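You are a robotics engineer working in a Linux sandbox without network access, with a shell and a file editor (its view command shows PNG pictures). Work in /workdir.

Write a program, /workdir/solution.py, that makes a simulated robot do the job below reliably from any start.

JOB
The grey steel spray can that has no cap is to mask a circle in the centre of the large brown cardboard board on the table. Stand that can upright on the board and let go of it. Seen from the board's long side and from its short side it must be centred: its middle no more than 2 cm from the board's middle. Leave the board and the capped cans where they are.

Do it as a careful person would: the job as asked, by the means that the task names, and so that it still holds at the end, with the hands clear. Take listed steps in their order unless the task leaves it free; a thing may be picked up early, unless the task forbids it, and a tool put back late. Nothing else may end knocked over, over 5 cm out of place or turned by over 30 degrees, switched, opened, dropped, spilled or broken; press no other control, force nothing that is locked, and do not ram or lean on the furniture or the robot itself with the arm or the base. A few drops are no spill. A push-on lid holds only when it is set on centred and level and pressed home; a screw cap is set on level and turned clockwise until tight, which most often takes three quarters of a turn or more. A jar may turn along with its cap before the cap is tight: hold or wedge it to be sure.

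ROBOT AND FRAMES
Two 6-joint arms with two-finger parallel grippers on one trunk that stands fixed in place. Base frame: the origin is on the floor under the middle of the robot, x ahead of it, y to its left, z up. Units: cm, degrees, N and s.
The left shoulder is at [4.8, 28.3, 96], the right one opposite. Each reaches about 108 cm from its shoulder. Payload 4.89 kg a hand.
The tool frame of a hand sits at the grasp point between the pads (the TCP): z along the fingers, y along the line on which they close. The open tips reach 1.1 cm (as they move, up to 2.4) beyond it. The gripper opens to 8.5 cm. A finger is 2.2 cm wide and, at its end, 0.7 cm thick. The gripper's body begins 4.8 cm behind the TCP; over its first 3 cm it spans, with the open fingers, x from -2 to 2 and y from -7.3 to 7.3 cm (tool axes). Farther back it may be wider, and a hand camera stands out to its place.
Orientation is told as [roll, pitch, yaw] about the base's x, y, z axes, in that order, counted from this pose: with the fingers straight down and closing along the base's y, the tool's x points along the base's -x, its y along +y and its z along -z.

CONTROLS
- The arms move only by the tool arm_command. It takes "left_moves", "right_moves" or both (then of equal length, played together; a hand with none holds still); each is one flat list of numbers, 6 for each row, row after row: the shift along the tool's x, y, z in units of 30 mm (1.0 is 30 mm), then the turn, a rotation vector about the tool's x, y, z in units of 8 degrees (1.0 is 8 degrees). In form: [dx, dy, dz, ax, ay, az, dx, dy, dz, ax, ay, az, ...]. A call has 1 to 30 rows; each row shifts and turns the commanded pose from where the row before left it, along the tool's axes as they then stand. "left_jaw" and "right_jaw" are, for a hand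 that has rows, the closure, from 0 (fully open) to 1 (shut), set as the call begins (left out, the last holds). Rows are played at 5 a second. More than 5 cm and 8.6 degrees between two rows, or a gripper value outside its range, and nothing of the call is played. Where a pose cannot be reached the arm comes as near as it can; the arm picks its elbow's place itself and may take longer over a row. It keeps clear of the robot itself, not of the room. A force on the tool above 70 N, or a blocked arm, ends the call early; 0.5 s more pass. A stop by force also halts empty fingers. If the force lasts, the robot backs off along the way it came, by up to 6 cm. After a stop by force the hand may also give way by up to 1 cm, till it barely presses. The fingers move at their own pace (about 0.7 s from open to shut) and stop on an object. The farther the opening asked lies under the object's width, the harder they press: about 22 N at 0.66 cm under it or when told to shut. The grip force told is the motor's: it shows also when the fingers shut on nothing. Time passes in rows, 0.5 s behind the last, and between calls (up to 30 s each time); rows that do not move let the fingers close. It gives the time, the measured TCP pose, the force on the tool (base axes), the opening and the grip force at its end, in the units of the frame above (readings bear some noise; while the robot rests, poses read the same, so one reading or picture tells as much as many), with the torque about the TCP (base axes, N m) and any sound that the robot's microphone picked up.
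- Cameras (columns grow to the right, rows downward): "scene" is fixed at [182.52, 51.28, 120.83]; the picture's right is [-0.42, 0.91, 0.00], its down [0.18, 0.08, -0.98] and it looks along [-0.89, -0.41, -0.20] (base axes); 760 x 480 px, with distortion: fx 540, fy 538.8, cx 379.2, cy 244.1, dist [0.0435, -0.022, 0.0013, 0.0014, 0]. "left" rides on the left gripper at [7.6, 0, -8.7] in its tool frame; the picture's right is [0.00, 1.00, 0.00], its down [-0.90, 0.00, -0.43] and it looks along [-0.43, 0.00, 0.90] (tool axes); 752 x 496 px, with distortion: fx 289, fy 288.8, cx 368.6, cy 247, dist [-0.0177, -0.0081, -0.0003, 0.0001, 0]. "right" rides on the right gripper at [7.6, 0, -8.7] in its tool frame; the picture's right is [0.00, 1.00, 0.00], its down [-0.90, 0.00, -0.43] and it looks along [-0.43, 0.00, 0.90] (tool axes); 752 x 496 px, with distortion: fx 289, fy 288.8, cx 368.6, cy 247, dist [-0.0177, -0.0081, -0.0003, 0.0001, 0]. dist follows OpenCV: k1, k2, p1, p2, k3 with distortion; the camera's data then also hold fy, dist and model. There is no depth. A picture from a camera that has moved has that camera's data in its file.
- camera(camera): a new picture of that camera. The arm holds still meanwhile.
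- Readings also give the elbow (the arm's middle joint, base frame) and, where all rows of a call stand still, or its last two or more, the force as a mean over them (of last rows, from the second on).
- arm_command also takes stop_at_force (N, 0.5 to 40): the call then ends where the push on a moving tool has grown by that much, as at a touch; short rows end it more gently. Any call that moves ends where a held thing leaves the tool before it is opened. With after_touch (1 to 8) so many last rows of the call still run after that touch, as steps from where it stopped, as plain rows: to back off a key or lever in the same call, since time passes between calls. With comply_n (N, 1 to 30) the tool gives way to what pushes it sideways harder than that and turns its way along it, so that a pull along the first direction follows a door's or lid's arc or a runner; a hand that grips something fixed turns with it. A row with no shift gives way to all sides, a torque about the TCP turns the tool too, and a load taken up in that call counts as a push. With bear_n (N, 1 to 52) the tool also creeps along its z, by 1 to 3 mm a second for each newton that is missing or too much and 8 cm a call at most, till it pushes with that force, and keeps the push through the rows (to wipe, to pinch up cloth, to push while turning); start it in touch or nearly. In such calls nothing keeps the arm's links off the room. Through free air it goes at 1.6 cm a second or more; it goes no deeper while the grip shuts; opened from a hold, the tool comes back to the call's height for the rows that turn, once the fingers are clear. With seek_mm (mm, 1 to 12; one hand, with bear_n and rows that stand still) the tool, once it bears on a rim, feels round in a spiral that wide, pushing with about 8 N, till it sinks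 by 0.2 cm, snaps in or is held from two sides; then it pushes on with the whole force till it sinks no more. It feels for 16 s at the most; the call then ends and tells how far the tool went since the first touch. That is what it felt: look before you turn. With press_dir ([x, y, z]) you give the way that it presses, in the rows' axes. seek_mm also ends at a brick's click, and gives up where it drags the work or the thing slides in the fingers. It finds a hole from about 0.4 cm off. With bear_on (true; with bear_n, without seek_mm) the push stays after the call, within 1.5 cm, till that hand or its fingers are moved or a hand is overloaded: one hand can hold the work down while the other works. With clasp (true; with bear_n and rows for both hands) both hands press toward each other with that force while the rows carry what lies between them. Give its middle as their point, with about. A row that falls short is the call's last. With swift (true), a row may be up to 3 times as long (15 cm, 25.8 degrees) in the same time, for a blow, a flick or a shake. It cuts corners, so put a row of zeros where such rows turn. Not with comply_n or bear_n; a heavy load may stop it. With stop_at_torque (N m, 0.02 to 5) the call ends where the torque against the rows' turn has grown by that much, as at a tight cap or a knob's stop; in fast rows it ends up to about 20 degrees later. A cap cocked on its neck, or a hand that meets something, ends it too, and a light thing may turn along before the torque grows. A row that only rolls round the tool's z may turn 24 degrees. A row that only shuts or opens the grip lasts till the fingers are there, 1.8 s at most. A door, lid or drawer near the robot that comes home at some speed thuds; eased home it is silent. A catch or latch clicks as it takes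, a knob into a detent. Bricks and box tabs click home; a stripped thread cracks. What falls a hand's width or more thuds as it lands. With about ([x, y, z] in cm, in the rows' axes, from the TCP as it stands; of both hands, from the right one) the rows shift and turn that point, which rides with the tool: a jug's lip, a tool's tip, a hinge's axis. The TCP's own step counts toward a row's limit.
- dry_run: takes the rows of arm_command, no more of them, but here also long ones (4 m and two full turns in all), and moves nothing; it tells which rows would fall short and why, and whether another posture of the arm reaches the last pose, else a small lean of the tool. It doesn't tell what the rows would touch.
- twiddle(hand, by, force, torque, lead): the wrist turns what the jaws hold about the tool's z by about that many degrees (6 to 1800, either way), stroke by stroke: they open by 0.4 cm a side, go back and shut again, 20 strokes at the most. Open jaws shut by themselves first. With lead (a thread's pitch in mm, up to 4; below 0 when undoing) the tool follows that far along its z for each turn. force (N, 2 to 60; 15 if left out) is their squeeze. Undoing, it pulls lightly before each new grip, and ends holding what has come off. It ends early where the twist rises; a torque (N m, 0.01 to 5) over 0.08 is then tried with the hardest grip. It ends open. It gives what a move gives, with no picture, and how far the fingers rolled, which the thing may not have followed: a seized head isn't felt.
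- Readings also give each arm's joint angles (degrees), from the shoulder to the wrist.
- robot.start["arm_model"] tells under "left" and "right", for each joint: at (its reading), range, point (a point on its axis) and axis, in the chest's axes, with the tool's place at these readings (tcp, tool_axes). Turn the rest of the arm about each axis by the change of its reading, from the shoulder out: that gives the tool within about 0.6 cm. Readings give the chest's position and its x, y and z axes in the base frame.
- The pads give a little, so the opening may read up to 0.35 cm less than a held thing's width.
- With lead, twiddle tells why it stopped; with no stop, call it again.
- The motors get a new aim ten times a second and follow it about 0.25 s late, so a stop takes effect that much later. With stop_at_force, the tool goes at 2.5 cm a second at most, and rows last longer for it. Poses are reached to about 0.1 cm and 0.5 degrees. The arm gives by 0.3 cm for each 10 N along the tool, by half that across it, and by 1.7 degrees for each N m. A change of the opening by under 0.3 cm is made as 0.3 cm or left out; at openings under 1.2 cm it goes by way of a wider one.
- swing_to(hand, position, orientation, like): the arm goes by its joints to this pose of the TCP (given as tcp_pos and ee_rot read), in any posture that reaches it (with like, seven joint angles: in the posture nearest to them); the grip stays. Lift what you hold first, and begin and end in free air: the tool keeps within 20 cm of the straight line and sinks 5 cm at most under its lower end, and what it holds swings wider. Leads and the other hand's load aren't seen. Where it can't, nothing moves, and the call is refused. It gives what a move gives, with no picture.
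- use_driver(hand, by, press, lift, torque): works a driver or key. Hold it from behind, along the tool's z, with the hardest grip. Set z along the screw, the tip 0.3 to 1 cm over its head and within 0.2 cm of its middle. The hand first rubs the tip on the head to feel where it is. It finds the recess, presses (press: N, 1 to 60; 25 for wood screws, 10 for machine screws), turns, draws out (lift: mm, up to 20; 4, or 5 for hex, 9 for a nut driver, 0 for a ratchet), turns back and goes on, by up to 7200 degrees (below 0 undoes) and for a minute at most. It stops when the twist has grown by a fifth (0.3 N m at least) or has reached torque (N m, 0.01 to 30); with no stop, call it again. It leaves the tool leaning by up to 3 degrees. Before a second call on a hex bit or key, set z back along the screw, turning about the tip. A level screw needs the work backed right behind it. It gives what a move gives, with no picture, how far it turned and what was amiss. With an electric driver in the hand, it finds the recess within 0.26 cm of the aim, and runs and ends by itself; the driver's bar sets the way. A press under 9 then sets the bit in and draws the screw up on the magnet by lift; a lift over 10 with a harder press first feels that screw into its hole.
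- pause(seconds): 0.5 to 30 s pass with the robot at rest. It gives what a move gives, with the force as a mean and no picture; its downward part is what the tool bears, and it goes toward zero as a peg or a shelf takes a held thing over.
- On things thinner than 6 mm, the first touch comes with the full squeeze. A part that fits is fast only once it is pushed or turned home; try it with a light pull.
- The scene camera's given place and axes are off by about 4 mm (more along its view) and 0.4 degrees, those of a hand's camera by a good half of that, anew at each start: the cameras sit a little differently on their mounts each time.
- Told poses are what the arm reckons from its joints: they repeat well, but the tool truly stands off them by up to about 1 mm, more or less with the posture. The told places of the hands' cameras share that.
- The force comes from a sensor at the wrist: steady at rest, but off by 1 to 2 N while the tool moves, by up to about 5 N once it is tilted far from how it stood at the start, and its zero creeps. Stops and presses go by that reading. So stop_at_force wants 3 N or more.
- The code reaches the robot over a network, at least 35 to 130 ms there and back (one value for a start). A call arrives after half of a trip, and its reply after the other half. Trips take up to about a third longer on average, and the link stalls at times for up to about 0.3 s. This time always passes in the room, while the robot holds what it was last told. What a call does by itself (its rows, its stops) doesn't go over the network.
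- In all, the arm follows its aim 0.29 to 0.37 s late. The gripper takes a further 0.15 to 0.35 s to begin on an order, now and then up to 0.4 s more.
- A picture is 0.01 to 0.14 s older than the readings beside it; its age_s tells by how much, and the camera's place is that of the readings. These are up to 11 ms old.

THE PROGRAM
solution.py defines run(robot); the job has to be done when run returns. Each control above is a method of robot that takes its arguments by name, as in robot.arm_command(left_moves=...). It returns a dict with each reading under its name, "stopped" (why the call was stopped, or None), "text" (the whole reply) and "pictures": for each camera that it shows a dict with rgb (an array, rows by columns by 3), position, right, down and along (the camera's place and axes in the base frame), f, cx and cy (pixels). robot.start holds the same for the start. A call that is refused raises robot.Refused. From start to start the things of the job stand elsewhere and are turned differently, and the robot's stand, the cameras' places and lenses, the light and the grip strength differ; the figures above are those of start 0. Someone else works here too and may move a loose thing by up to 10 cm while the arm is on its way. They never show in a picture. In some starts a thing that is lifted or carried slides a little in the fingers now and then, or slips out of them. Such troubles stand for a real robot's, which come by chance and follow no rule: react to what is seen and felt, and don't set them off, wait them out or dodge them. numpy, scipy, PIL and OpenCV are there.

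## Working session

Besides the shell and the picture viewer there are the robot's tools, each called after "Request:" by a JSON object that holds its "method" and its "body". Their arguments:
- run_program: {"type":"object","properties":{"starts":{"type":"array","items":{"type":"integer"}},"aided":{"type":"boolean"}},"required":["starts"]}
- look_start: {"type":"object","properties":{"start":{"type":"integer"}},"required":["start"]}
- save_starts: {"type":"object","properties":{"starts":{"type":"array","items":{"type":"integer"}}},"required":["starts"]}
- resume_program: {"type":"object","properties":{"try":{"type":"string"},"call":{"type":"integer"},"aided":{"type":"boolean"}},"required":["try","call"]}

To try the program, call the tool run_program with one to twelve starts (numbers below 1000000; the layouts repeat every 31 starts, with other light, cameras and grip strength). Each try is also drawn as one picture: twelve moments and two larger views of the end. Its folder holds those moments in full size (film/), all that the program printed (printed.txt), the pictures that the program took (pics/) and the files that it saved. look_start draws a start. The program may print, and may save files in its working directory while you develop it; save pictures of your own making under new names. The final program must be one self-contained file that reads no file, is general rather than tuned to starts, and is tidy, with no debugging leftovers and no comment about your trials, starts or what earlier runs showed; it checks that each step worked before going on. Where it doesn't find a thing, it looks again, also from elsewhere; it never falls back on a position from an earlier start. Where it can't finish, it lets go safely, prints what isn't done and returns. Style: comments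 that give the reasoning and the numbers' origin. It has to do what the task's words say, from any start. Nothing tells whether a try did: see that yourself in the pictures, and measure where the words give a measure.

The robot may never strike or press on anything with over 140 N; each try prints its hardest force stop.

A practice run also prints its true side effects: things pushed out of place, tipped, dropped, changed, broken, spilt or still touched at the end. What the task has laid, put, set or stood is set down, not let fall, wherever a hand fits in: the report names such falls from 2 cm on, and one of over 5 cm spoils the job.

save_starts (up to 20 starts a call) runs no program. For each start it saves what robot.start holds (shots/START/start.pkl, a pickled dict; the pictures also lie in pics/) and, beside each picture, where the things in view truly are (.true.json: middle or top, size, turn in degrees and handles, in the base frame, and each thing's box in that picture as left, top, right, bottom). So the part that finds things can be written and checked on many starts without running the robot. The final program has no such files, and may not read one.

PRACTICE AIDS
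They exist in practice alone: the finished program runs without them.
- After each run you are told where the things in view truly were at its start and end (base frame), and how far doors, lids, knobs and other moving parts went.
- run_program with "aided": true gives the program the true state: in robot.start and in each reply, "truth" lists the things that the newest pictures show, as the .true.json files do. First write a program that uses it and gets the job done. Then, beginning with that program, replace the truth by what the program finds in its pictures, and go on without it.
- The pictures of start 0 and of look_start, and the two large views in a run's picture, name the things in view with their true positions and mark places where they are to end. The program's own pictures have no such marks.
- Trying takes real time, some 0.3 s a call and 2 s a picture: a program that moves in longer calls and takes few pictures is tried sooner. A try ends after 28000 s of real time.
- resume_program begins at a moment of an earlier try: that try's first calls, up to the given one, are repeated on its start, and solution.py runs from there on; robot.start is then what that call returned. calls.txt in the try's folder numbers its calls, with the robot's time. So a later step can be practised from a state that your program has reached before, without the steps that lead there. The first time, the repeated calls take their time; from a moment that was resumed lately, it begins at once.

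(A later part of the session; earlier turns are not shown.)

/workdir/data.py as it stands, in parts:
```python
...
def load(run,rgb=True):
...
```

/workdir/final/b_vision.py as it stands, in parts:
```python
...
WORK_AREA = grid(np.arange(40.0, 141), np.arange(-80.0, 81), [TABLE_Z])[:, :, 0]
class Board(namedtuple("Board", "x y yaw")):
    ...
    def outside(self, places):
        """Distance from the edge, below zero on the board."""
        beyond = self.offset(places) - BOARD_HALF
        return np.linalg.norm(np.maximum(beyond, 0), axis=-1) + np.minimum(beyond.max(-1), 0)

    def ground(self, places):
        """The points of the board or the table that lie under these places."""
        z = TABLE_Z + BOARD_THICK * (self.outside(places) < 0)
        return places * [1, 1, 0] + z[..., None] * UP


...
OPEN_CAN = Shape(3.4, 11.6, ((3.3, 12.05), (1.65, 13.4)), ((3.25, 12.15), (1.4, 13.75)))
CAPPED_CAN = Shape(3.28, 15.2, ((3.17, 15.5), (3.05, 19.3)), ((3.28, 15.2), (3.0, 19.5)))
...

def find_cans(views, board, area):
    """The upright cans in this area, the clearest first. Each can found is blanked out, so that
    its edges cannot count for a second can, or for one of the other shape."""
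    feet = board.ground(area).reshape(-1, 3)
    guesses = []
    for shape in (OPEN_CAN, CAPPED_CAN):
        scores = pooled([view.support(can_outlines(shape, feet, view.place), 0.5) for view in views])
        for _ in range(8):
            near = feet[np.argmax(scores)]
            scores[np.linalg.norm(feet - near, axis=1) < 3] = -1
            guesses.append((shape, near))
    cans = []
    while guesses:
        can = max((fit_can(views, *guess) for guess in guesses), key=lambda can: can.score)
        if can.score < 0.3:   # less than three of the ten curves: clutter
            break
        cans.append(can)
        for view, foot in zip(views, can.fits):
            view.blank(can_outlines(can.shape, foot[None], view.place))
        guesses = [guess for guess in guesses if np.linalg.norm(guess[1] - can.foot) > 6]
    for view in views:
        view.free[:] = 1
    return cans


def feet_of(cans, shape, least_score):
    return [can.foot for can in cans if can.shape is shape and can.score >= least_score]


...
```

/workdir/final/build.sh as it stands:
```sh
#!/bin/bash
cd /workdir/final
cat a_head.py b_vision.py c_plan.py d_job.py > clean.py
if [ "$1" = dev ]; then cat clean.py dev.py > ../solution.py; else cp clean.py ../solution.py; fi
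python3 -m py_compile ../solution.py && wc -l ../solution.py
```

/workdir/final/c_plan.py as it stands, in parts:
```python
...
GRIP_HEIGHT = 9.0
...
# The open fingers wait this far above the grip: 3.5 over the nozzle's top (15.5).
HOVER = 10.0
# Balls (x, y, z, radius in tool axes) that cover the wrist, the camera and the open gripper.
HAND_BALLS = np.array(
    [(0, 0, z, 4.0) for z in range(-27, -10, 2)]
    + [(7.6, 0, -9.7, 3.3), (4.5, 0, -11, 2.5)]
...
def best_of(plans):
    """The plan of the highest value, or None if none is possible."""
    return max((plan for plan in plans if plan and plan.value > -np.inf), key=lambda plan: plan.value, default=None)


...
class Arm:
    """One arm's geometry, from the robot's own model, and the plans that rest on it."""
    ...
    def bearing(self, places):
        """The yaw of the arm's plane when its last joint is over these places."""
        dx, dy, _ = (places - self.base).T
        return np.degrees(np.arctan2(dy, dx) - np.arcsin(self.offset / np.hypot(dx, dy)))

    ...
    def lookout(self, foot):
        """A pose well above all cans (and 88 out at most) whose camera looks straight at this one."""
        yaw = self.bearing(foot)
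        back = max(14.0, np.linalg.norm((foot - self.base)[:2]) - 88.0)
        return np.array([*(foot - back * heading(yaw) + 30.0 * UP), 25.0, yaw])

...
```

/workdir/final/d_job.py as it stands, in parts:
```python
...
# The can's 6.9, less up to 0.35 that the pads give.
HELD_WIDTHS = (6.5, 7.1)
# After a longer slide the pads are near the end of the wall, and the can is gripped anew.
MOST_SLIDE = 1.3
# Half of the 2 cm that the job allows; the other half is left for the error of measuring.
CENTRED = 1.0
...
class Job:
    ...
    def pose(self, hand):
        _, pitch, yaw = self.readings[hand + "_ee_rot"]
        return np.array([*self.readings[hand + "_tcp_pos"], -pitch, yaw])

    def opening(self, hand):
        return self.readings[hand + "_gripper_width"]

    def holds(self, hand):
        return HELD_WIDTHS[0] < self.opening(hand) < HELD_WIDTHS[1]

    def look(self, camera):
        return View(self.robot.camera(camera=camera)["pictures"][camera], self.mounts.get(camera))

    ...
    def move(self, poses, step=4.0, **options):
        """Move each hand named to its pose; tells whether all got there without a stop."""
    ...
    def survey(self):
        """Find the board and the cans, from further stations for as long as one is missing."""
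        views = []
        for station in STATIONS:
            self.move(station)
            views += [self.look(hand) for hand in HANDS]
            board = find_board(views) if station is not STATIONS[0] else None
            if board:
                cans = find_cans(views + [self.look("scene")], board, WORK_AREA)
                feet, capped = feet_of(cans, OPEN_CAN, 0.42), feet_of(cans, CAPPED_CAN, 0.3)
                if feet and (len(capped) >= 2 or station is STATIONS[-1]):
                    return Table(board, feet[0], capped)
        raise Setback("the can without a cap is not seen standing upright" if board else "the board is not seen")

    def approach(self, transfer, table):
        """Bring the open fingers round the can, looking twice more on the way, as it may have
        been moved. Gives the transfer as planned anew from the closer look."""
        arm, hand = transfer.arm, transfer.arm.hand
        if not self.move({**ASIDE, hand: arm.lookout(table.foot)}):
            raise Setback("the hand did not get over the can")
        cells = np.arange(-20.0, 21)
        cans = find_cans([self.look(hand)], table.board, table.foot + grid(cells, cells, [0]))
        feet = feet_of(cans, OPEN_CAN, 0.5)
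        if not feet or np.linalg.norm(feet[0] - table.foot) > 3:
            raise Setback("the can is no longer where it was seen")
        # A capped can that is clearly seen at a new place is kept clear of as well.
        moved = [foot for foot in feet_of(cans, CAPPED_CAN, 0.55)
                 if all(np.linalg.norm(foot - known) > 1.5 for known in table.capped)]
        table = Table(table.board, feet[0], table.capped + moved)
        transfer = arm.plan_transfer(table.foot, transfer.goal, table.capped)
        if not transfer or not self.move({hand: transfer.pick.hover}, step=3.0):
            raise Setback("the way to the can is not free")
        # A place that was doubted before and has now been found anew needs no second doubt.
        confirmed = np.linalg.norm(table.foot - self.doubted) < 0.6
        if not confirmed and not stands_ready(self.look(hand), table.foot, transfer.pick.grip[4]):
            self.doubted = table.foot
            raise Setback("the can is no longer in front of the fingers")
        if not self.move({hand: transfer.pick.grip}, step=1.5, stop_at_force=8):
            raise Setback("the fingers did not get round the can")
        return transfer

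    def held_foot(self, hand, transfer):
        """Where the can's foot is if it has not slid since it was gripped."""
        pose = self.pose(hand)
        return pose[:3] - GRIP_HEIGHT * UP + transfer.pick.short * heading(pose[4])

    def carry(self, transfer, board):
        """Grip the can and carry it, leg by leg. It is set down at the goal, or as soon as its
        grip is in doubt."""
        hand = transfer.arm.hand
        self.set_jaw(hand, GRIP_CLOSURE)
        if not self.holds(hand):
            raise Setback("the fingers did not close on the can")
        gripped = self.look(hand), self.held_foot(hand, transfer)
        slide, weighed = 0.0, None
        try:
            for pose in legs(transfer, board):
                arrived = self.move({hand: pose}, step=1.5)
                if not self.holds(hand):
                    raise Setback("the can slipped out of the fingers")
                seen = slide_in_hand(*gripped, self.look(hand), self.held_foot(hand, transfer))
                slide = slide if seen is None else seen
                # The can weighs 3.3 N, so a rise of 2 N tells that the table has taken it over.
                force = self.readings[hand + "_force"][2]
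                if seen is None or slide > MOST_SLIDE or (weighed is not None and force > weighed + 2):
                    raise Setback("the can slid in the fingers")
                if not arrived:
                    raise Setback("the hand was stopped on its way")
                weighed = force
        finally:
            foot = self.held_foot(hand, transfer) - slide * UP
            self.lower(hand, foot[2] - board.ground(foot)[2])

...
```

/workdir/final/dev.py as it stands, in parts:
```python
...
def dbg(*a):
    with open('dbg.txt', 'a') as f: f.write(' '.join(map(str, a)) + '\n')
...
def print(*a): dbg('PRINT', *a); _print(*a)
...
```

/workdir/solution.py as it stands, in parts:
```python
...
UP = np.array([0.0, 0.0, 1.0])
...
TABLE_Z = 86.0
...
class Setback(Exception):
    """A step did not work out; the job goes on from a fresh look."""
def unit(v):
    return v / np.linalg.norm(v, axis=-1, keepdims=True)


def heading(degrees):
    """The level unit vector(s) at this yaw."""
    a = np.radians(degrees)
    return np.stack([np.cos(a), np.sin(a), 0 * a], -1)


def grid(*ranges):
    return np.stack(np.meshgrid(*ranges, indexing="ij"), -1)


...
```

Request:
{"method": "run_program", "body": {"starts": [18,19,20,21,22,24,25,26,27,28,29,31], "aided": true}}

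```text
start 18: the program ran to its end; ended at 98 s after 65 calls; force stops 0; side effects: none; picture: runs/009_start18/film.png
truly, at the start (base frame, cm): webbing spray can middle [89.1, -19.4, 92.9], turned 11.0 degrees; cardboard backing board middle [84.6, 18.5, 86.2], turned -83.0 degrees; spray nozzle middle [89.1, -19.4, 100.8], slid to -0.0 (shut 0.0, open 0.3)
truly, at the end (base frame, cm): webbing spray can middle [84.0, 18.4, 93.3], turned 39.0 degrees; cardboard backing board middle [84.6, 18.5, 86.2], turned -83.0 degrees
truly, parts that move: spray nozzle slides from 0 (shut) to 3 (open) mm: -0 at the start, -0 to -0 on the way, -0 at the end
Looking again: the can slid in the fingers.
Done: the can stands 0.2 cm along and 0.4 cm across from the board's middle.

start 19: the program ran to its end; ended at 69 s after 53 calls; force stops 0; side effects: none; picture: runs/009_start19/film.png
truly, at the start (base frame, cm): webbing spray can middle [82.3, -17.5, 92.9], turned 174.0 degrees; cardboard backing board middle [100.0, 36.3, 86.2], turned 2.0 degrees; spray nozzle middle [82.3, -17.5, 100.8], slid to -0.0 (shut 0.0, open 0.3); spray can cap middle [88.5, -40.0, 103.4], turned -80.0 degrees; black spray can middle [88.5, -40.0, 94.3], turned -80.0 degrees
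truly, at the end (base frame, cm): webbing spray can middle [99.5, 35.9, 93.3], turned -149.0 degrees; cardboard backing board middle [100.0, 36.3, 86.2], turned 2.0 degrees
truly, parts that move: spray nozzle slides from 0 (shut) to 3 (open) mm: -0 at the start, -0 to -0 on the way, -0 at the end
Done: the can stands 0.4 cm along and 0.3 cm across from the board's middle.

start 20: the program ran to its end; ended at 143 s after 99 calls; force stops 0; side effects: none; picture: runs/009_start20/film.png
truly, at the start (base frame, cm): webbing spray can middle [71.2, -32.2, 92.9], turned -39.0 degrees; cardboard backing board middle [105.7, 30.2, 86.2], turned 97.0 degrees; spray nozzle middle [71.2, -32.2, 100.8], slid to -0.0 (shut 0.0, open 0.3); spray can cap middle [93.5, -40.0, 103.4], turned -80.0 degrees; black spray can middle [93.5, -40.0, 94.3], turned -80.0 degrees
truly, at the end (base frame, cm): webbing spray can middle [105.5, 30.0, 93.3], turned 9.0 degrees; cardboard backing board middle [105.7, 30.2, 86.2], turned 97.0 degrees
truly, parts that move: spray nozzle slides from 0 (shut) to 3 (open) mm: -0 at the start, -0 to -0 on the way, -0 at the end
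Looking again: the can slid in the fingers.
Looking again: the can slid in the fingers.
Done: the can stands 0.1 cm along and 0.2 cm across from the board's middle.

start 21: the program ran to its end; ended at 64 s after 47 calls; force stops 0; side effects: none; picture: runs/009_start21/film.png
truly, at the start (base frame, cm): webbing spray can middle [79.4, -16.9, 92.9], turned -52.0 degrees; cardboard backing board middle [101.7, 20.9, 86.2], turned 66.0 degrees; spray nozzle middle [79.4, -16.9, 100.8], slid to -0.0 (shut 0.0, open 0.3); spray can cap middle [88.5, -40.0, 103.4], turned -80.0 degrees; black spray can middle [88.5, -40.0, 94.3], turned -80.0 degrees; spray can cap middle [102.0, -43.5, 103.4], turned -105.0 degrees
truly, at the end (base frame, cm): webbing spray can middle [101.1, 20.7, 93.3], turned -26.0 degrees; cardboard backing board middle [101.7, 20.9, 86.2], turned 66.0 degrees
truly, parts that move: spray nozzle slides from 0 (shut) to 3 (open) mm: -0 at the start, -0 to -0 on the way, -0 at the end
Done: the can stands 0.5 cm along and 0.3 cm across from the board's middle.

start 22: the program ran to its end; ended at 65 s after 49 calls; force stops 0; side effects: none; picture: runs/009_start22/film.png
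truly, at the start (base frame, cm): webbing spray can middle [81.4, -6.8, 92.9], turned 21.0 degrees; cardboard backing board middle [105.2, 33.6, 86.2], turned -41.0 degrees; spray nozzle middle [81.4, -6.8, 100.8], slid to -0.0 (shut 0.0, open 0.3)
truly, at the end (base frame, cm): webbing spray can middle [104.9, 33.1, 93.3], turned 49.0 degrees; cardboard backing board middle [105.2, 33.6, 86.2], turned -41.0 degrees
truly, parts that move: spray nozzle slides from 0 (shut) to 3 (open) mm: -0 at the start, -0 to -0 on the way, -0 at the end
Done: the can stands 0.2 cm along and 0.4 cm across from the board's middle.

start 24: the program ran to its end; ended at 63 s after 45 calls; force stops 0; side effects: none; picture: runs/009_start24/film.png
truly, at the start (base frame, cm): webbing spray can middle [84.7, -13.0, 92.9], turned -122.0 degrees; cardboard backing board middle [87.1, 25.3, 86.2], turned 104.0 degrees
truly, at the end (base frame, cm): webbing spray can middle [86.9, 25.1, 93.3], turned -98.0 degrees; cardboard backing board middle [87.1, 25.3, 86.2], turned 104.0 degrees
truly, parts that move: spray nozzle slides from 0 (shut) to 3 (open) mm: -0 at the start, -0 to -0 on the way, -0 at the end
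Done: the can stands 0.1 cm along and 0.0 cm across from the board's middle.

start 25: the program ran to its end; ended at 98 s after 73 calls; force stops 0; side effects: none; picture: runs/009_start25/film.png
truly, at the start (base frame, cm): webbing spray can middle [77.0, -31.4, 92.9], turned -169.0 degrees; cardboard backing board middle [105.3, 15.9, 86.2], turned -59.0 degrees; spray nozzle middle [77.0, -31.4, 100.8], slid to -0.0 (shut 0.0, open 0.3); spray can cap middle [98.5, -40.0, 103.4], turned -80.0 degrees; black spray can middle [98.5, -40.0, 94.3], turned -80.0 degrees
truly, at the end (base frame, cm): webbing spray can middle [105.2, 16.0, 93.3], turned -142.0 degrees; cardboard backing board middle [105.3, 15.9, 86.2], turned -59.0 degrees
truly, parts that move: spray nozzle slides from 0 (shut) to 3 (open) mm: -0 at the start, -0 to -0 on the way, -0 at the end
Looking again: the can slid in the fingers.
Done: the can stands 0.1 cm along and 0.0 cm across from the board's middle.

start 26: the program ran to its end; ended at 69 s after 53 calls; force stops 0; side effects: none; picture: runs/009_start26/film.png
truly, at the start (base frame, cm): webbing spray can middle [70.3, -26.5, 92.9], turned 86.0 degrees; cardboard backing board middle [87.7, 30.5, 86.2], turned -90.0 degrees; spray nozzle middle [70.3, -26.5, 100.8], slid to -0.0 (shut 0.0, open 0.3)
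truly, at the end (base frame, cm): webbing spray can middle [87.4, 30.3, 93.3], turned 125.0 degrees; cardboard backing board middle [87.7, 30.5, 86.2], turned -90.0 degrees
truly, parts that move: spray nozzle slides from 0 (shut) to 3 (open) mm: -0 at the start, -0 to -0 on the way, -0 at the end
Done: the can stands 0.0 cm along and 0.3 cm across from the board's middle.

start 27: the program ran to its end; ended at 64 s after 49 calls; force stops 0; side effects: none; picture: runs/009_start27/film.png
truly, at the start (base frame, cm): webbing spray can middle [89.1, -25.8, 92.9], turned -153.0 degrees; cardboard backing board middle [91.4, 20.8, 86.2], turned -30.0 degrees; spray can cap middle [88.5, -40.0, 103.4], turned -80.0 degrees; spray nozzle middle [89.1, -25.8, 100.8], slid to -0.0 (shut 0.0, open 0.3)
truly, at the end (base frame, cm): webbing spray can middle [91.0, 20.6, 93.3], turned -111.0 degrees; cardboard backing board middle [91.4, 20.8, 86.2], turned -30.0 degrees
truly, parts that move: spray nozzle slides from 0 (shut) to 3 (open) mm: -0 at the start, -0 to -0 on the way, -0 at the end
Done: the can stands 0.1 cm along and 0.1 cm across from the board's middle.

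start 28: the program ran to its end; ended at 69 s after 53 calls; force stops 0; side effects: none; picture: runs/009_start28/film.png
truly, at the start (base frame, cm): webbing spray can middle [71.3, -24.7, 92.9], turned 21.0 degrees; cardboard backing board middle [88.9, 30.6, 86.2], turned 47.0 degrees; spray nozzle middle [71.3, -24.7, 100.8], slid to -0.0 (shut 0.0, open 0.3); spray can cap middle [88.5, -35.0, 103.4], turned -80.0 degrees; black spray can middle [88.5, -35.0, 94.3], turned -80.0 degrees
truly, at the end (base frame, cm): webbing spray can middle [88.7, 30.3, 93.3], turned 60.0 degrees; cardboard backing board middle [88.9, 30.6, 86.2], turned 47.0 degrees
truly, parts that move: spray nozzle slides from 0 (shut) to 3 (open) mm: -0 at the start, -0 to -0 on the way, -0 at the end
Done: the can stands 0.2 cm along and 0.0 cm across from the board's middle.

start 29: the program ran to its end; ended at 68 s after 55 calls; force stops 0; side effects: none; picture: runs/009_start29/film.png
truly, at the start (base frame, cm): webbing spray can middle [76.6, -33.4, 92.9], turned 28.0 degrees; cardboard backing board middle [100.4, 24.4, 86.2], turned 173.0 degrees; spray nozzle middle [76.6, -33.4, 100.8], slid to -0.0 (shut 0.0, open 0.3); spray can cap middle [93.5, -40.0, 103.4], turned -80.0 degrees; black spray can middle [93.5, -40.0, 94.3], turned -80.0 degrees
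truly, at the end (base frame, cm): webbing spray can middle [99.7, 24.0, 93.3], turned 65.0 degrees; cardboard backing board middle [100.4, 24.4, 86.2], turned 173.0 degrees
truly, parts that move: spray nozzle slides from 0 (shut) to 3 (open) mm: -0 at the start, -0 to -0 on the way, -0 at the end
Done: the can stands 0.5 cm along and 0.4 cm across from the board's middle.

start 31: the program ran to its end; ended at 144 s after 103 calls; force stops 0; side effects: none; picture: runs/009_start31/film.png
truly, at the start (base frame, cm): webbing spray can middle [110.4, -37.4, 92.9], turned -124.0 degrees; cardboard backing board middle [83.6, 34.9, 86.2], turned -28.0 degrees
truly, at the end (base frame, cm): webbing spray can middle [83.2, 34.7, 93.3], turned -80.0 degrees; cardboard backing board middle [83.6, 34.9, 86.2], turned -28.0 degrees
truly, parts that move: spray nozzle slides from 0 (shut) to 3 (open) mm: -0 at the start, -0 to -0 on the way, -0 at the end
Looking again: the can slid in the fingers.
Looking again: the can slid in the fingers.
Done: the can stands 0.5 cm along and 0.1 cm across from the board's middle.
```

```bash
cd /workdir && cat > rep2.py <<'EOF'
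import sys,glob,re,json,numpy as np
np.set_printoptions(precision=2,suppress=True,linewidth=200)
S=[];K=[];SL=[];BD=[]
num=lambda s:np.array(re.findall(r'-?\d+\.?\d*',s),float)
for d in sorted(glob.glob(f'runs/{sys.argv[1]}*'),key=lambda s:int(s.split('start')[1])):
    L=json.load(open(d+'/log.json')); T=L[-1]['T']; o=[]; i=-1; P={}
    for e in L:
        for k,t in e['T'].items():
            if k[:4] in('webb','card','cap0','cap1'):
                if k in P and np.linalg.norm(np.subtract(t['centre'],P[k])[:2])>.25 and not(k[:4]=='webb' and e['stage']=='carry'): o.append(f"[{k[:4]} moved {np.round(np.subtract(t['centre'],P[k]),1)} by {e['stage']}]")
                P[k]=t['centre']
    bl=np.array(T['cap0']['centre'][:2]) if 'cap0' in T else np.array(T['cap1']['centre'][:2])-[13.5,-3.5]; caps=[bl,bl+[13.5,-3.5]]
    last=None
    for l in open(d+'/dbg.txt'):
        if l.startswith('  pic'):
            w=l.split(); last=w[2]; v=num(l.split('TRUE')[1]); can=v[:2]; b=v[4:6]; cz=v[2]
        if l.startswith('  cmd') and "'F'" in l: c=l; 
        if l.startswith('find_board'):
            fb=num(l)[:2] if 'None' not in l else None
            if fb is None: o.append('NOBOARD')
        if l.startswith('find_cans'):
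            row=[0,9,0,9,0,9,0,0]; 
            for k,sc,p in re.findall(r'([OC])(\d\.\d+)\[([^\]]*)\]',l):
                p=num(p)[:2]; sc=float(sc); cap=k=='C'
                dd=[np.linalg.norm(p-x) for x in (caps if cap else [can])]; j=np.argmin(dd)
                if dd[j]<3:
                    q=2*(j+1 if cap else 0); row[q:q+2]=sc,dd[j]
                    if not cap: po=p
                else: row[6+cap]=max(row[6+cap],sc)
            if last=='survey':
                S.append(row+[np.linalg.norm(fb-b),np.linalg.norm((po-fb)-(can-b))])
                if row[0]<.5 or min(row[2],row[4])<.38 or max(row[6:])>0: o.append('survey '+str(np.array(row)))
            else: K.append(row[:2]+row[6:])
        if l.startswith('slide_in'):
            s=l.split()[1]; z=num(c.split('[')[1])[2]; t=6.9-9+z-cz
            if s=='None': o.append('None(%.1f)'%t)
            else:
                SL.append(float(s)-t)
                if float(s)>.3: o.append('%s(%.1f)'%(s,t))
        if l.startswith('PRINT Look'): o.append('|'+l.split(':')[1].strip()[:22]+'|')
        if l.startswith('choose'): o.append(l.split("'")[1]+l.split("'")[3][0])
    print(d[5:],*o)
S=np.array(S);K=np.array(K)
print('survey: open,err,black,err,white,err,ghostO,ghostC,boarderr,relerr',len(S),S.min(0),S.mean(0),S.max(0),sep='\n')
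print('lookout: open,err,ghostO,ghostC',K.min(0),K.mean(0),K.max(0)); print('slide err',min(SL),max(SL))
EOF
python3 rep2.py 009
```

```text
009_start18 8.3l 3.8(3.6) |the can slid in the fi| 8.3l
009_start19 8.3l survey [0.65 0.27 0.69 0.64 0.58 0.72 0.32 0.  ]
009_start20 survey [0.62 0.19 0.62 0.52 0.5  0.7  0.3  0.  ] 8.3l 4.1(3.7) |the can slid in the fi| survey [0.58 0.27 0.61 0.49 0.51 0.61 0.32 0.  ] 8.3l 3.7(3.6) |the can slid in the fi| survey [0.57 0.16 0.62 0.53 0.49 0.45 0.31 0.  ] 8.3l 0.9(0.9) 1.0(0.9) 1.1(0.9) 0.9(0.9)
009_start21 8.3l
009_start22 8.3l
009_start24 8.3l
009_start25 8.3l 3.6(3.6) |the can slid in the fi| 8.3l 0.4(0.4) 0.4(0.4) 0.4(0.5) 0.4(0.4) 0.5(0.3) 0.6(0.4) 1.2(1.0) 1.1(1.0) 1.2(1.1)
009_start26 8.3l
009_start27 7.8r
009_start28 8.3l
009_start29 8.3l
009_start31 1.5r 3.8(3.7) |the can slid in the fi| 7.2l 3.7(3.7) |the can slid in the fi| 8.3l 0.4(0.4) 0.5(0.5) 0.5(0.5) 0.6(0.5) 0.6(0.5) 0.6(0.5) 0.6(0.4)
survey: open,err,black,err,white,err,ghostO,ghostC,boarderr,relerr
30
[0.54 0.03 0.57 0.12 0.49 0.11 0.   0.   0.13 0.03]
[0.64 0.25 0.64 0.47 0.56 0.49 0.04 0.   0.34 0.22]
[0.74 0.59 0.69 0.8  0.61 0.84 0.32 0.   0.66 0.43]
lookout: open,err,ghostO,ghostC [0.72 0.08 0.   0.  ] [0.78 0.21 0.13 0.07] [0.81 0.4  0.36 0.33]
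slide err -0.21000000000001365 0.42999999999999794
```

View /workdir/runs/009_start31/film.png

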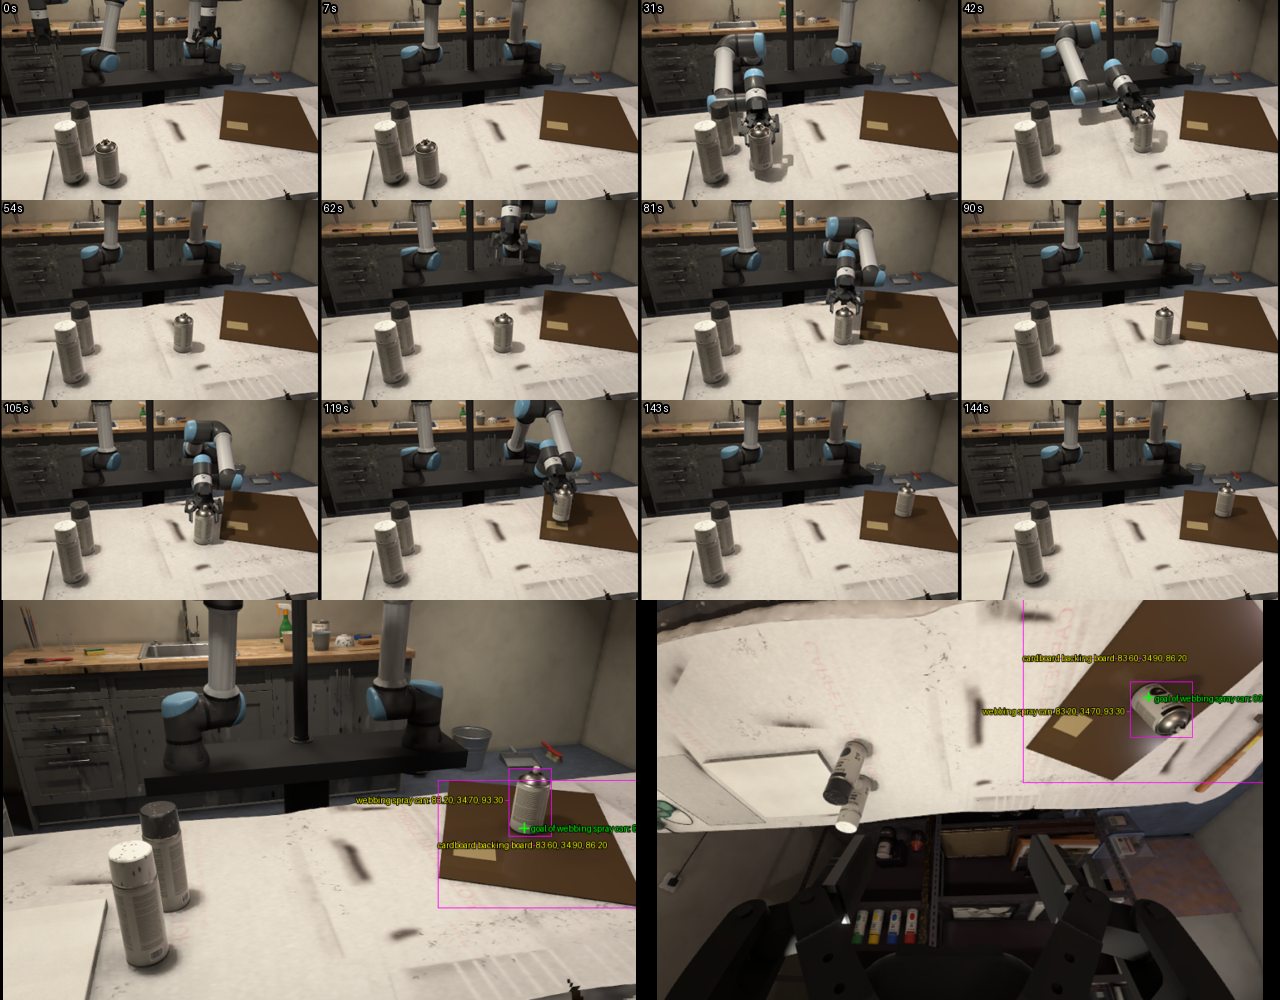

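```bash
cd /workdir/final && python3 - <<'EOF'
def sub(f,a,b):
    s=open(f).read(); assert s.count(a)==1,(f,a,s.count(a)); open(f,'w').write(s.replace(a,b))
sub('b_vision.py','''def find_cans(views, board, area):
    """The upright cans in this area, the clearest first. Each can found is blanked out, so that
    its edges cannot count for a second can, or for one of the other shape."""''','''def find_cans(views, board, area, least_score):
    """The upright cans in this area, the clearest first. Each can found is blanked out, so that
    its edges cannot count for a second can, or for one of the other shape. Print and stains
    line up with about three of the ten curves by chance, so least_score has to lie above 0.3."""''')
sub('b_vision.py','''        if can.score < 0.3:   # less than three of the ten curves: clutter
''','''        if can.score < least_score:
''')
sub('b_vision.py','''def feet_of(cans, shape, least_score):
    return [can.foot for can in cans if can.shape is shape and can.score >= least_score]
''','''def feet_of(cans, shape):
    return [can.foot for can in cans if can.shape is shape]
''')
sub('d_job.py','''                cans = find_cans(views + [self.look("scene")], board, WORK_AREA)
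                feet, capped = feet_of(cans, OPEN_CAN, 0.42), feet_of(cans, CAPPED_CAN, 0.3)
''','''                cans = find_cans(views + [self.look("scene")], board, WORK_AREA, 0.38)
                feet, capped = feet_of(cans, OPEN_CAN), feet_of(cans, CAPPED_CAN)
''')
sub('d_job.py','''        cans = find_cans([self.look(hand)], table.board, table.foot + grid(cells, cells, [0]))
        feet = feet_of(cans, OPEN_CAN, 0.5)
''','''        # One view alone has no others to outvote a chance match, so half of an outline has to show.
        cans = find_cans([self.look(hand)], table.board, table.foot + grid(cells, cells, [0]), 0.5)
        feet = feet_of(cans, OPEN_CAN)
''')
sub('d_job.py','feet_of(cans, CAPPED_CAN, 0.55)','feet_of(cans, CAPPED_CAN)')
sub('d_job.py','''        slide, weighed = 0.0, None
''','''        slide, last_force = 0.0, np.inf
''')
sub('d_job.py','''                if not self.holds(hand):
                    raise Setback("the can slipped out of the fingers")
''','')
sub('d_job.py','''                if seen is None or slide > MOST_SLIDE or (weighed is not None and force > weighed + 2):
''','''                if not self.holds(hand) or seen is None or slide > MOST_SLIDE or force > last_force + 2:
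''')
sub('d_job.py','weighed = force','last_force = force')
sub('d_job.py','''            if not self.holds(hand):
                return
            self.move({hand: touch''','''            if self.opening(hand) < EMPTY_WIDTH:
                return
            self.move({hand: touch''')
sub('d_job.py','''HELD_WIDTHS = (6.5, 7.1)
''','''HELD_WIDTHS = (6.5, 7.1)
# Fingers that are this near to the opening asked hold nothing.
EMPTY_WIDTH = 5.4
''')
sub('d_job.py','''        pose = self.pose(hand)
        rise = TABLE_Z + GRIP_HEIGHT + HOVER - pose[2]
        if rise > 1:
            self.move({hand: pose + [*(rise * (UP - 0.4 * heading(pose[4]))), 0, 0]}, step=2.0)
        self.move({hand: arm.lookout(np.array([*pose[:2], TABLE_Z]))})
''','''        pose = self.pose(hand)
        rise = TABLE_Z + GRIP_HEIGHT + HOVER - pose[2]
        if rise > 1:
            self.move({hand: pose + [*(rise * (UP - 0.4 * heading(pose[4]))), 0, 0]}, step=2.0)
        if pose[2] < TABLE_Z + LOOKOUT - 1:
            self.move({hand: arm.lookout(np.array([*pose[:2], TABLE_Z]))})
''')
sub('c_plan.py','''HOVER = 10.0
''','''HOVER = 10.0
# From this height on, the hand passes some 10 over the capped cans.
LOOKOUT = 30.0
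''')
sub('c_plan.py','30.0 * UP), 25.0','LOOKOUT * UP), 25.0')
EOF
cat > inject.py <<'EOF'


# ---- development only: injected faults, chosen by the left hand's start pose ----
_state = dict(n=0)
_choose = choose_transfer
_survey = Job.survey
_plan = Arm.plan_transfer
def _mode(job): return MODES[int(abs(job.robot.start['pictures']['scene']['position'][0]) * 100) % len(MODES)]
def survey(self):
    t = _survey(self); _state['n'] += 1; n = _state['n']; m = _mode(self); _state['m'] = m
    if n == 1: print('MODE', m)
    if m == 'stale':
        if n == 1: return t._replace(foot=t.foot + [-4, 5, 0])
        if n == 2: return t._replace(board=Board(t.board.x - 6, t.board.y - 7, t.board.yaw))
    return t
Job.survey = survey
def choose_transfer(arms, foot, board, capped):
    m, n = _state['m'], _state['n']
    if m == 'edge' and n <= 3:
        line = np.linspace(foot, board.middle, 400); want = [1.8, 0.3, -0.8][n - 1]
        goal = board.ground(line[np.argmin(abs(board.outside(line) - want))])
        if n > 1:
            tangent = np.cross(UP, unit((board.middle - foot) * [1, 1, 0]))
            pts = np.array([goal + 3 * tangent + k * unit((board.middle - foot) * [1, 1, 0]) for k in np.arange(-6, 6, .1)])
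            goal = board.ground(pts[np.argmin(abs(board.outside(pts) - want))])
        dbg('EDGE GOAL', goal, board.outside(goal))
        return best_of(arm.plan_transfer(foot, goal, capped) for arm in arms)
    return _choose(arms, foot, board, capped)
def plan_transfer(self, foot, goal, capped):
    import sys
    if _state['m'] == 'stale' and _state['n'] == 3 and sys._getframe(1).f_code.co_name == 'approach':
        foot = foot - 5 * heading(self.bearing(foot))      # as if the can went away after the last look
    return _plan(self, foot, goal, capped)
Arm.plan_transfer = plan_transfer
MODES = ['edge', 'edge', 'stale']
EOF
./build.sh dev && cat inject.py >> ../solution.py; cd ..; python3 - <<'EOF'
import pickle,numpy as np
P=np.array([[s['left_tcp_pos'],s['right_tcp_pos']] for i in range(40) for s in [pickle.load(open(f'shots/{i}/start.pkl','rb'))]])
print(P.min(0),P.max(0),P[0],P[31])
EOF
```

```text
768 ../solution.py
[[ 46.04   6.63 108.68]
 [ 38.49 -62.04 108.6 ]] [[ 64.3   43.56 119.25]
 [ 63.35 -11.55 119.22]] [[ 50.3   24.69 118.66]
 [ 38.49 -62.04 110.48]] [[ 53.5   16.67 112.14]
 [ 38.63 -61.9  111.25]]
```

Request:
{"method": "run_program", "body": {"starts": [34,36,37,40,41,44,45,47], "aided": true}}

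```text
start 34: the program ran to its end; ended at 173 s after 115 calls; force stops 0; side effects: none; picture: runs/010_start34/film.png
truly, at the start (base frame, cm): webbing spray can middle [79.3, -25.7, 92.9], turned 162.0 degrees; cardboard backing board middle [102.9, 24.2, 86.2], turned -22.0 degrees
truly, at the end (base frame, cm): webbing spray can middle [102.8, 24.0, 93.3], turned -178.0 degrees; cardboard backing board middle [102.9, 24.2, 86.2], turned -22.0 degrees
truly, parts that move: spray nozzle slides from 0 (shut) to 3 (open) mm: -0 at the start, -0 to -0 on the way, -0 at the end
MODE edge
Looking again: the can slid in the fingers.
Looking again: the can slid in the fingers.
Done: the can stands 0.0 cm along and 0.1 cm across from the board's middle.

start 36: the program ran to its end; ended at 142 s after 94 calls; force stops 0; side effects: none; picture: runs/010_start36/film.png
truly, at the start (base frame, cm): webbing spray can middle [71.7, -18.2, 92.9], turned 36.0 degrees; cardboard backing board middle [97.5, 19.7, 86.2], turned -133.0 degrees; spray nozzle middle [71.7, -18.2, 100.8], slid to -0.0 (shut 0.0, open 0.3)
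truly, at the end (base frame, cm): webbing spray can middle [97.2, 19.5, 93.3], turned 64.0 degrees; cardboard backing board middle [97.5, 19.7, 86.2], turned -133.0 degrees
truly, parts that move: spray nozzle slides from 0 (shut) to 3 (open) mm: -0 at the start, -0 to -0 on the way, -0 at the end
MODE stale
Looking again: the can is no longer where it was seen.
Looking again: the fingers did not close on the can.
Done: the can stands 0.2 cm along and 0.0 cm across from the board's middle.

start 37: the program ran to its end; ended at 176 s after 111 calls; force stops 0; side effects: none; picture: runs/010_start37/film.png
truly, at the start (base frame, cm): webbing spray can middle [107.2, -22.9, 92.9], turned -172.0 degrees; cardboard backing board middle [92.4, 13.4, 86.2], turned -34.0 degrees; spray can cap middle [93.5, -45.0, 103.4], turned -80.0 degrees; black spray can middle [93.5, -45.0, 94.3], turned -80.0 degrees
truly, at the end (base frame, cm): webbing spray can middle [92.5, 13.4, 93.3], turned -138.0 degrees; cardboard backing board middle [92.4, 13.4, 86.2], turned -34.0 degrees
truly, parts that move: spray nozzle slides from 0 (shut) to 3 (open) mm: -0 at the start, -0 to -0 on the way, -0 at the end
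MODE edge
Done: the can stands 0.1 cm along and 0.1 cm across from the board's middle.

start 40: the program ran to its end; ended at 227 s after 152 calls; force stops 0; side effects: none; picture: runs/010_start40/film.png
truly, at the start (base frame, cm): webbing spray can middle [68.3, -36.7, 92.9], turned -139.0 degrees; cardboard backing board middle [94.2, 8.4, 86.2], turned 130.0 degrees; spray nozzle middle [68.3, -36.7, 100.8], slid to -0.0 (shut 0.0, open 0.3); spray can cap middle [88.5, -45.0, 103.4], turned -80.0 degrees
truly, at the end (base frame, cm): webbing spray can middle [93.8, 8.6, 93.3], turned -113.0 degrees; cardboard backing board middle [94.2, 8.4, 86.2], turned 130.0 degrees
truly, parts that move: spray nozzle slides from 0 (shut) to 3 (open) mm: -0 at the start, -0 to -0 on the way, -0 at the end
MODE edge
Looking again: the can slid in the fingers.
Looking again: the can is no longer where it was seen.
Looking again: the fingers did not get round the can.
Looking again: the can is no longer where it was seen.
Looking again: the can is no longer where it was seen.
Looking again: the can is no longer where it was seen.
Looking again: the can is no longer where it was seen.
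Done: the can stands 0.2 cm along and 0.1 cm across from the board's middle.

start 41: the program ran to its end; ended at 182 s after 115 calls; force stops 0; side effects: none; picture: runs/010_start41/film.png
truly, at the start (base frame, cm): webbing spray can middle [103.3, -21.5, 92.9], turned 154.0 degrees; cardboard backing board middle [77.4, 14.1, 86.2], turned 78.0 degrees; spray can cap middle [88.5, -40.0, 103.4], turned -80.0 degrees; black spray can middle [88.5, -40.0, 94.3], turned -80.0 degrees
truly, at the end (base frame, cm): webbing spray can middle [77.0, 14.1, 93.3], turned -156.0 degrees; cardboard backing board middle [77.4, 14.1, 86.2], turned 78.0 degrees; spray nozzle middle [77.0, 14.1, 101.2], slid to -0.0 (shut 0.0, open 0.3)
truly, parts that move: spray nozzle slides from 0 (shut) to 3 (open) mm: -0 at the start, -0 to -0 on the way, -0 at the end
MODE edge
Done: the can stands 0.1 cm along and 0.2 cm across from the board's middle.

start 44: the program ran to its end; ended at 144 s after 90 calls; force stops 0; side effects: none; picture: runs/010_start44/film.png
truly, at the start (base frame, cm): webbing spray can middle [101.8, -15.0, 92.9], turned 88.0 degrees; cardboard backing board middle [94.9, 17.9, 86.2], turned 22.0 degrees; spray can cap middle [93.5, -35.0, 103.4], turned -80.0 degrees
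truly, at the end (base frame, cm): webbing spray can middle [94.5, 17.8, 93.3], turned 111.0 degrees; cardboard backing board middle [94.9, 17.9, 86.2], turned 22.0 degrees
truly, parts that move: spray nozzle slides from 0 (shut) to 3 (open) mm: -0 at the start, -0 to -0 on the way, -0 at the end
MODE stale
Looking again: the can is no longer where it was seen.
Looking again: the fingers did not close on the can.
Done: the can stands 0.3 cm along and 0.1 cm across from the board's middle.

start 45: the program ran to its end; ended at 166 s after 109 calls; force stops 0; side effects: none; picture: runs/010_start45/film.png
truly, at the start (base frame, cm): webbing spray can middle [70.0, -3.3, 92.9], turned 114.0 degrees; cardboard backing board middle [90.0, 35.6, 86.2], turned -20.0 degrees; spray nozzle middle [70.0, -3.3, 100.8], slid to -0.0 (shut 0.0, open 0.3); spray can cap middle [88.5, -35.0, 103.4], turned -80.0 degrees; black spray can middle [88.5, -35.0, 94.3], turned -80.0 degrees
truly, at the end (base frame, cm): webbing spray can middle [89.9, 35.2, 93.3], turned 140.0 degrees; cardboard backing board middle [90.0, 35.6, 86.2], turned -20.0 degrees
truly, parts that move: spray nozzle slides from 0 (shut) to 3 (open) mm: -0 at the start, -0 to -0 on the way, -0 at the end
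MODE edge
Looking again: the can slid in the fingers.
Looking again: the can slid in the fingers.
Done: the can stands 0.2 cm along and 0.5 cm across from the board's middle.

start 47: the program ran to its end; ended at 207 s after 134 calls; force stops 0; side effects: none; picture: runs/010_start47/film.png
truly, at the start (base frame, cm): webbing spray can middle [97.1, -20.7, 92.9], turned -163.0 degrees; cardboard backing board middle [90.4, 22.9, 86.2], turned -130.0 degrees
truly, at the end (base frame, cm): webbing spray can middle [90.3, 22.7, 93.3], turned -140.0 degrees; cardboard backing board middle [90.4, 22.9, 86.2], turned -130.0 degrees
truly, parts that move: spray nozzle slides from 0 (shut) to 3 (open) mm: -0 at the start, -0 to -0 on the way, -0 at the end
MODE stale
Looking again: the can is no longer where it was seen.
Looking again: the can slid in the fingers.
Looking again: the fingers did not close on the can.
Looking again: the can slid in the fingers.
Looking again: the can slid in the fingers.
Done: the can stands 0.1 cm along and 0.1 cm across from the board's middle.
```

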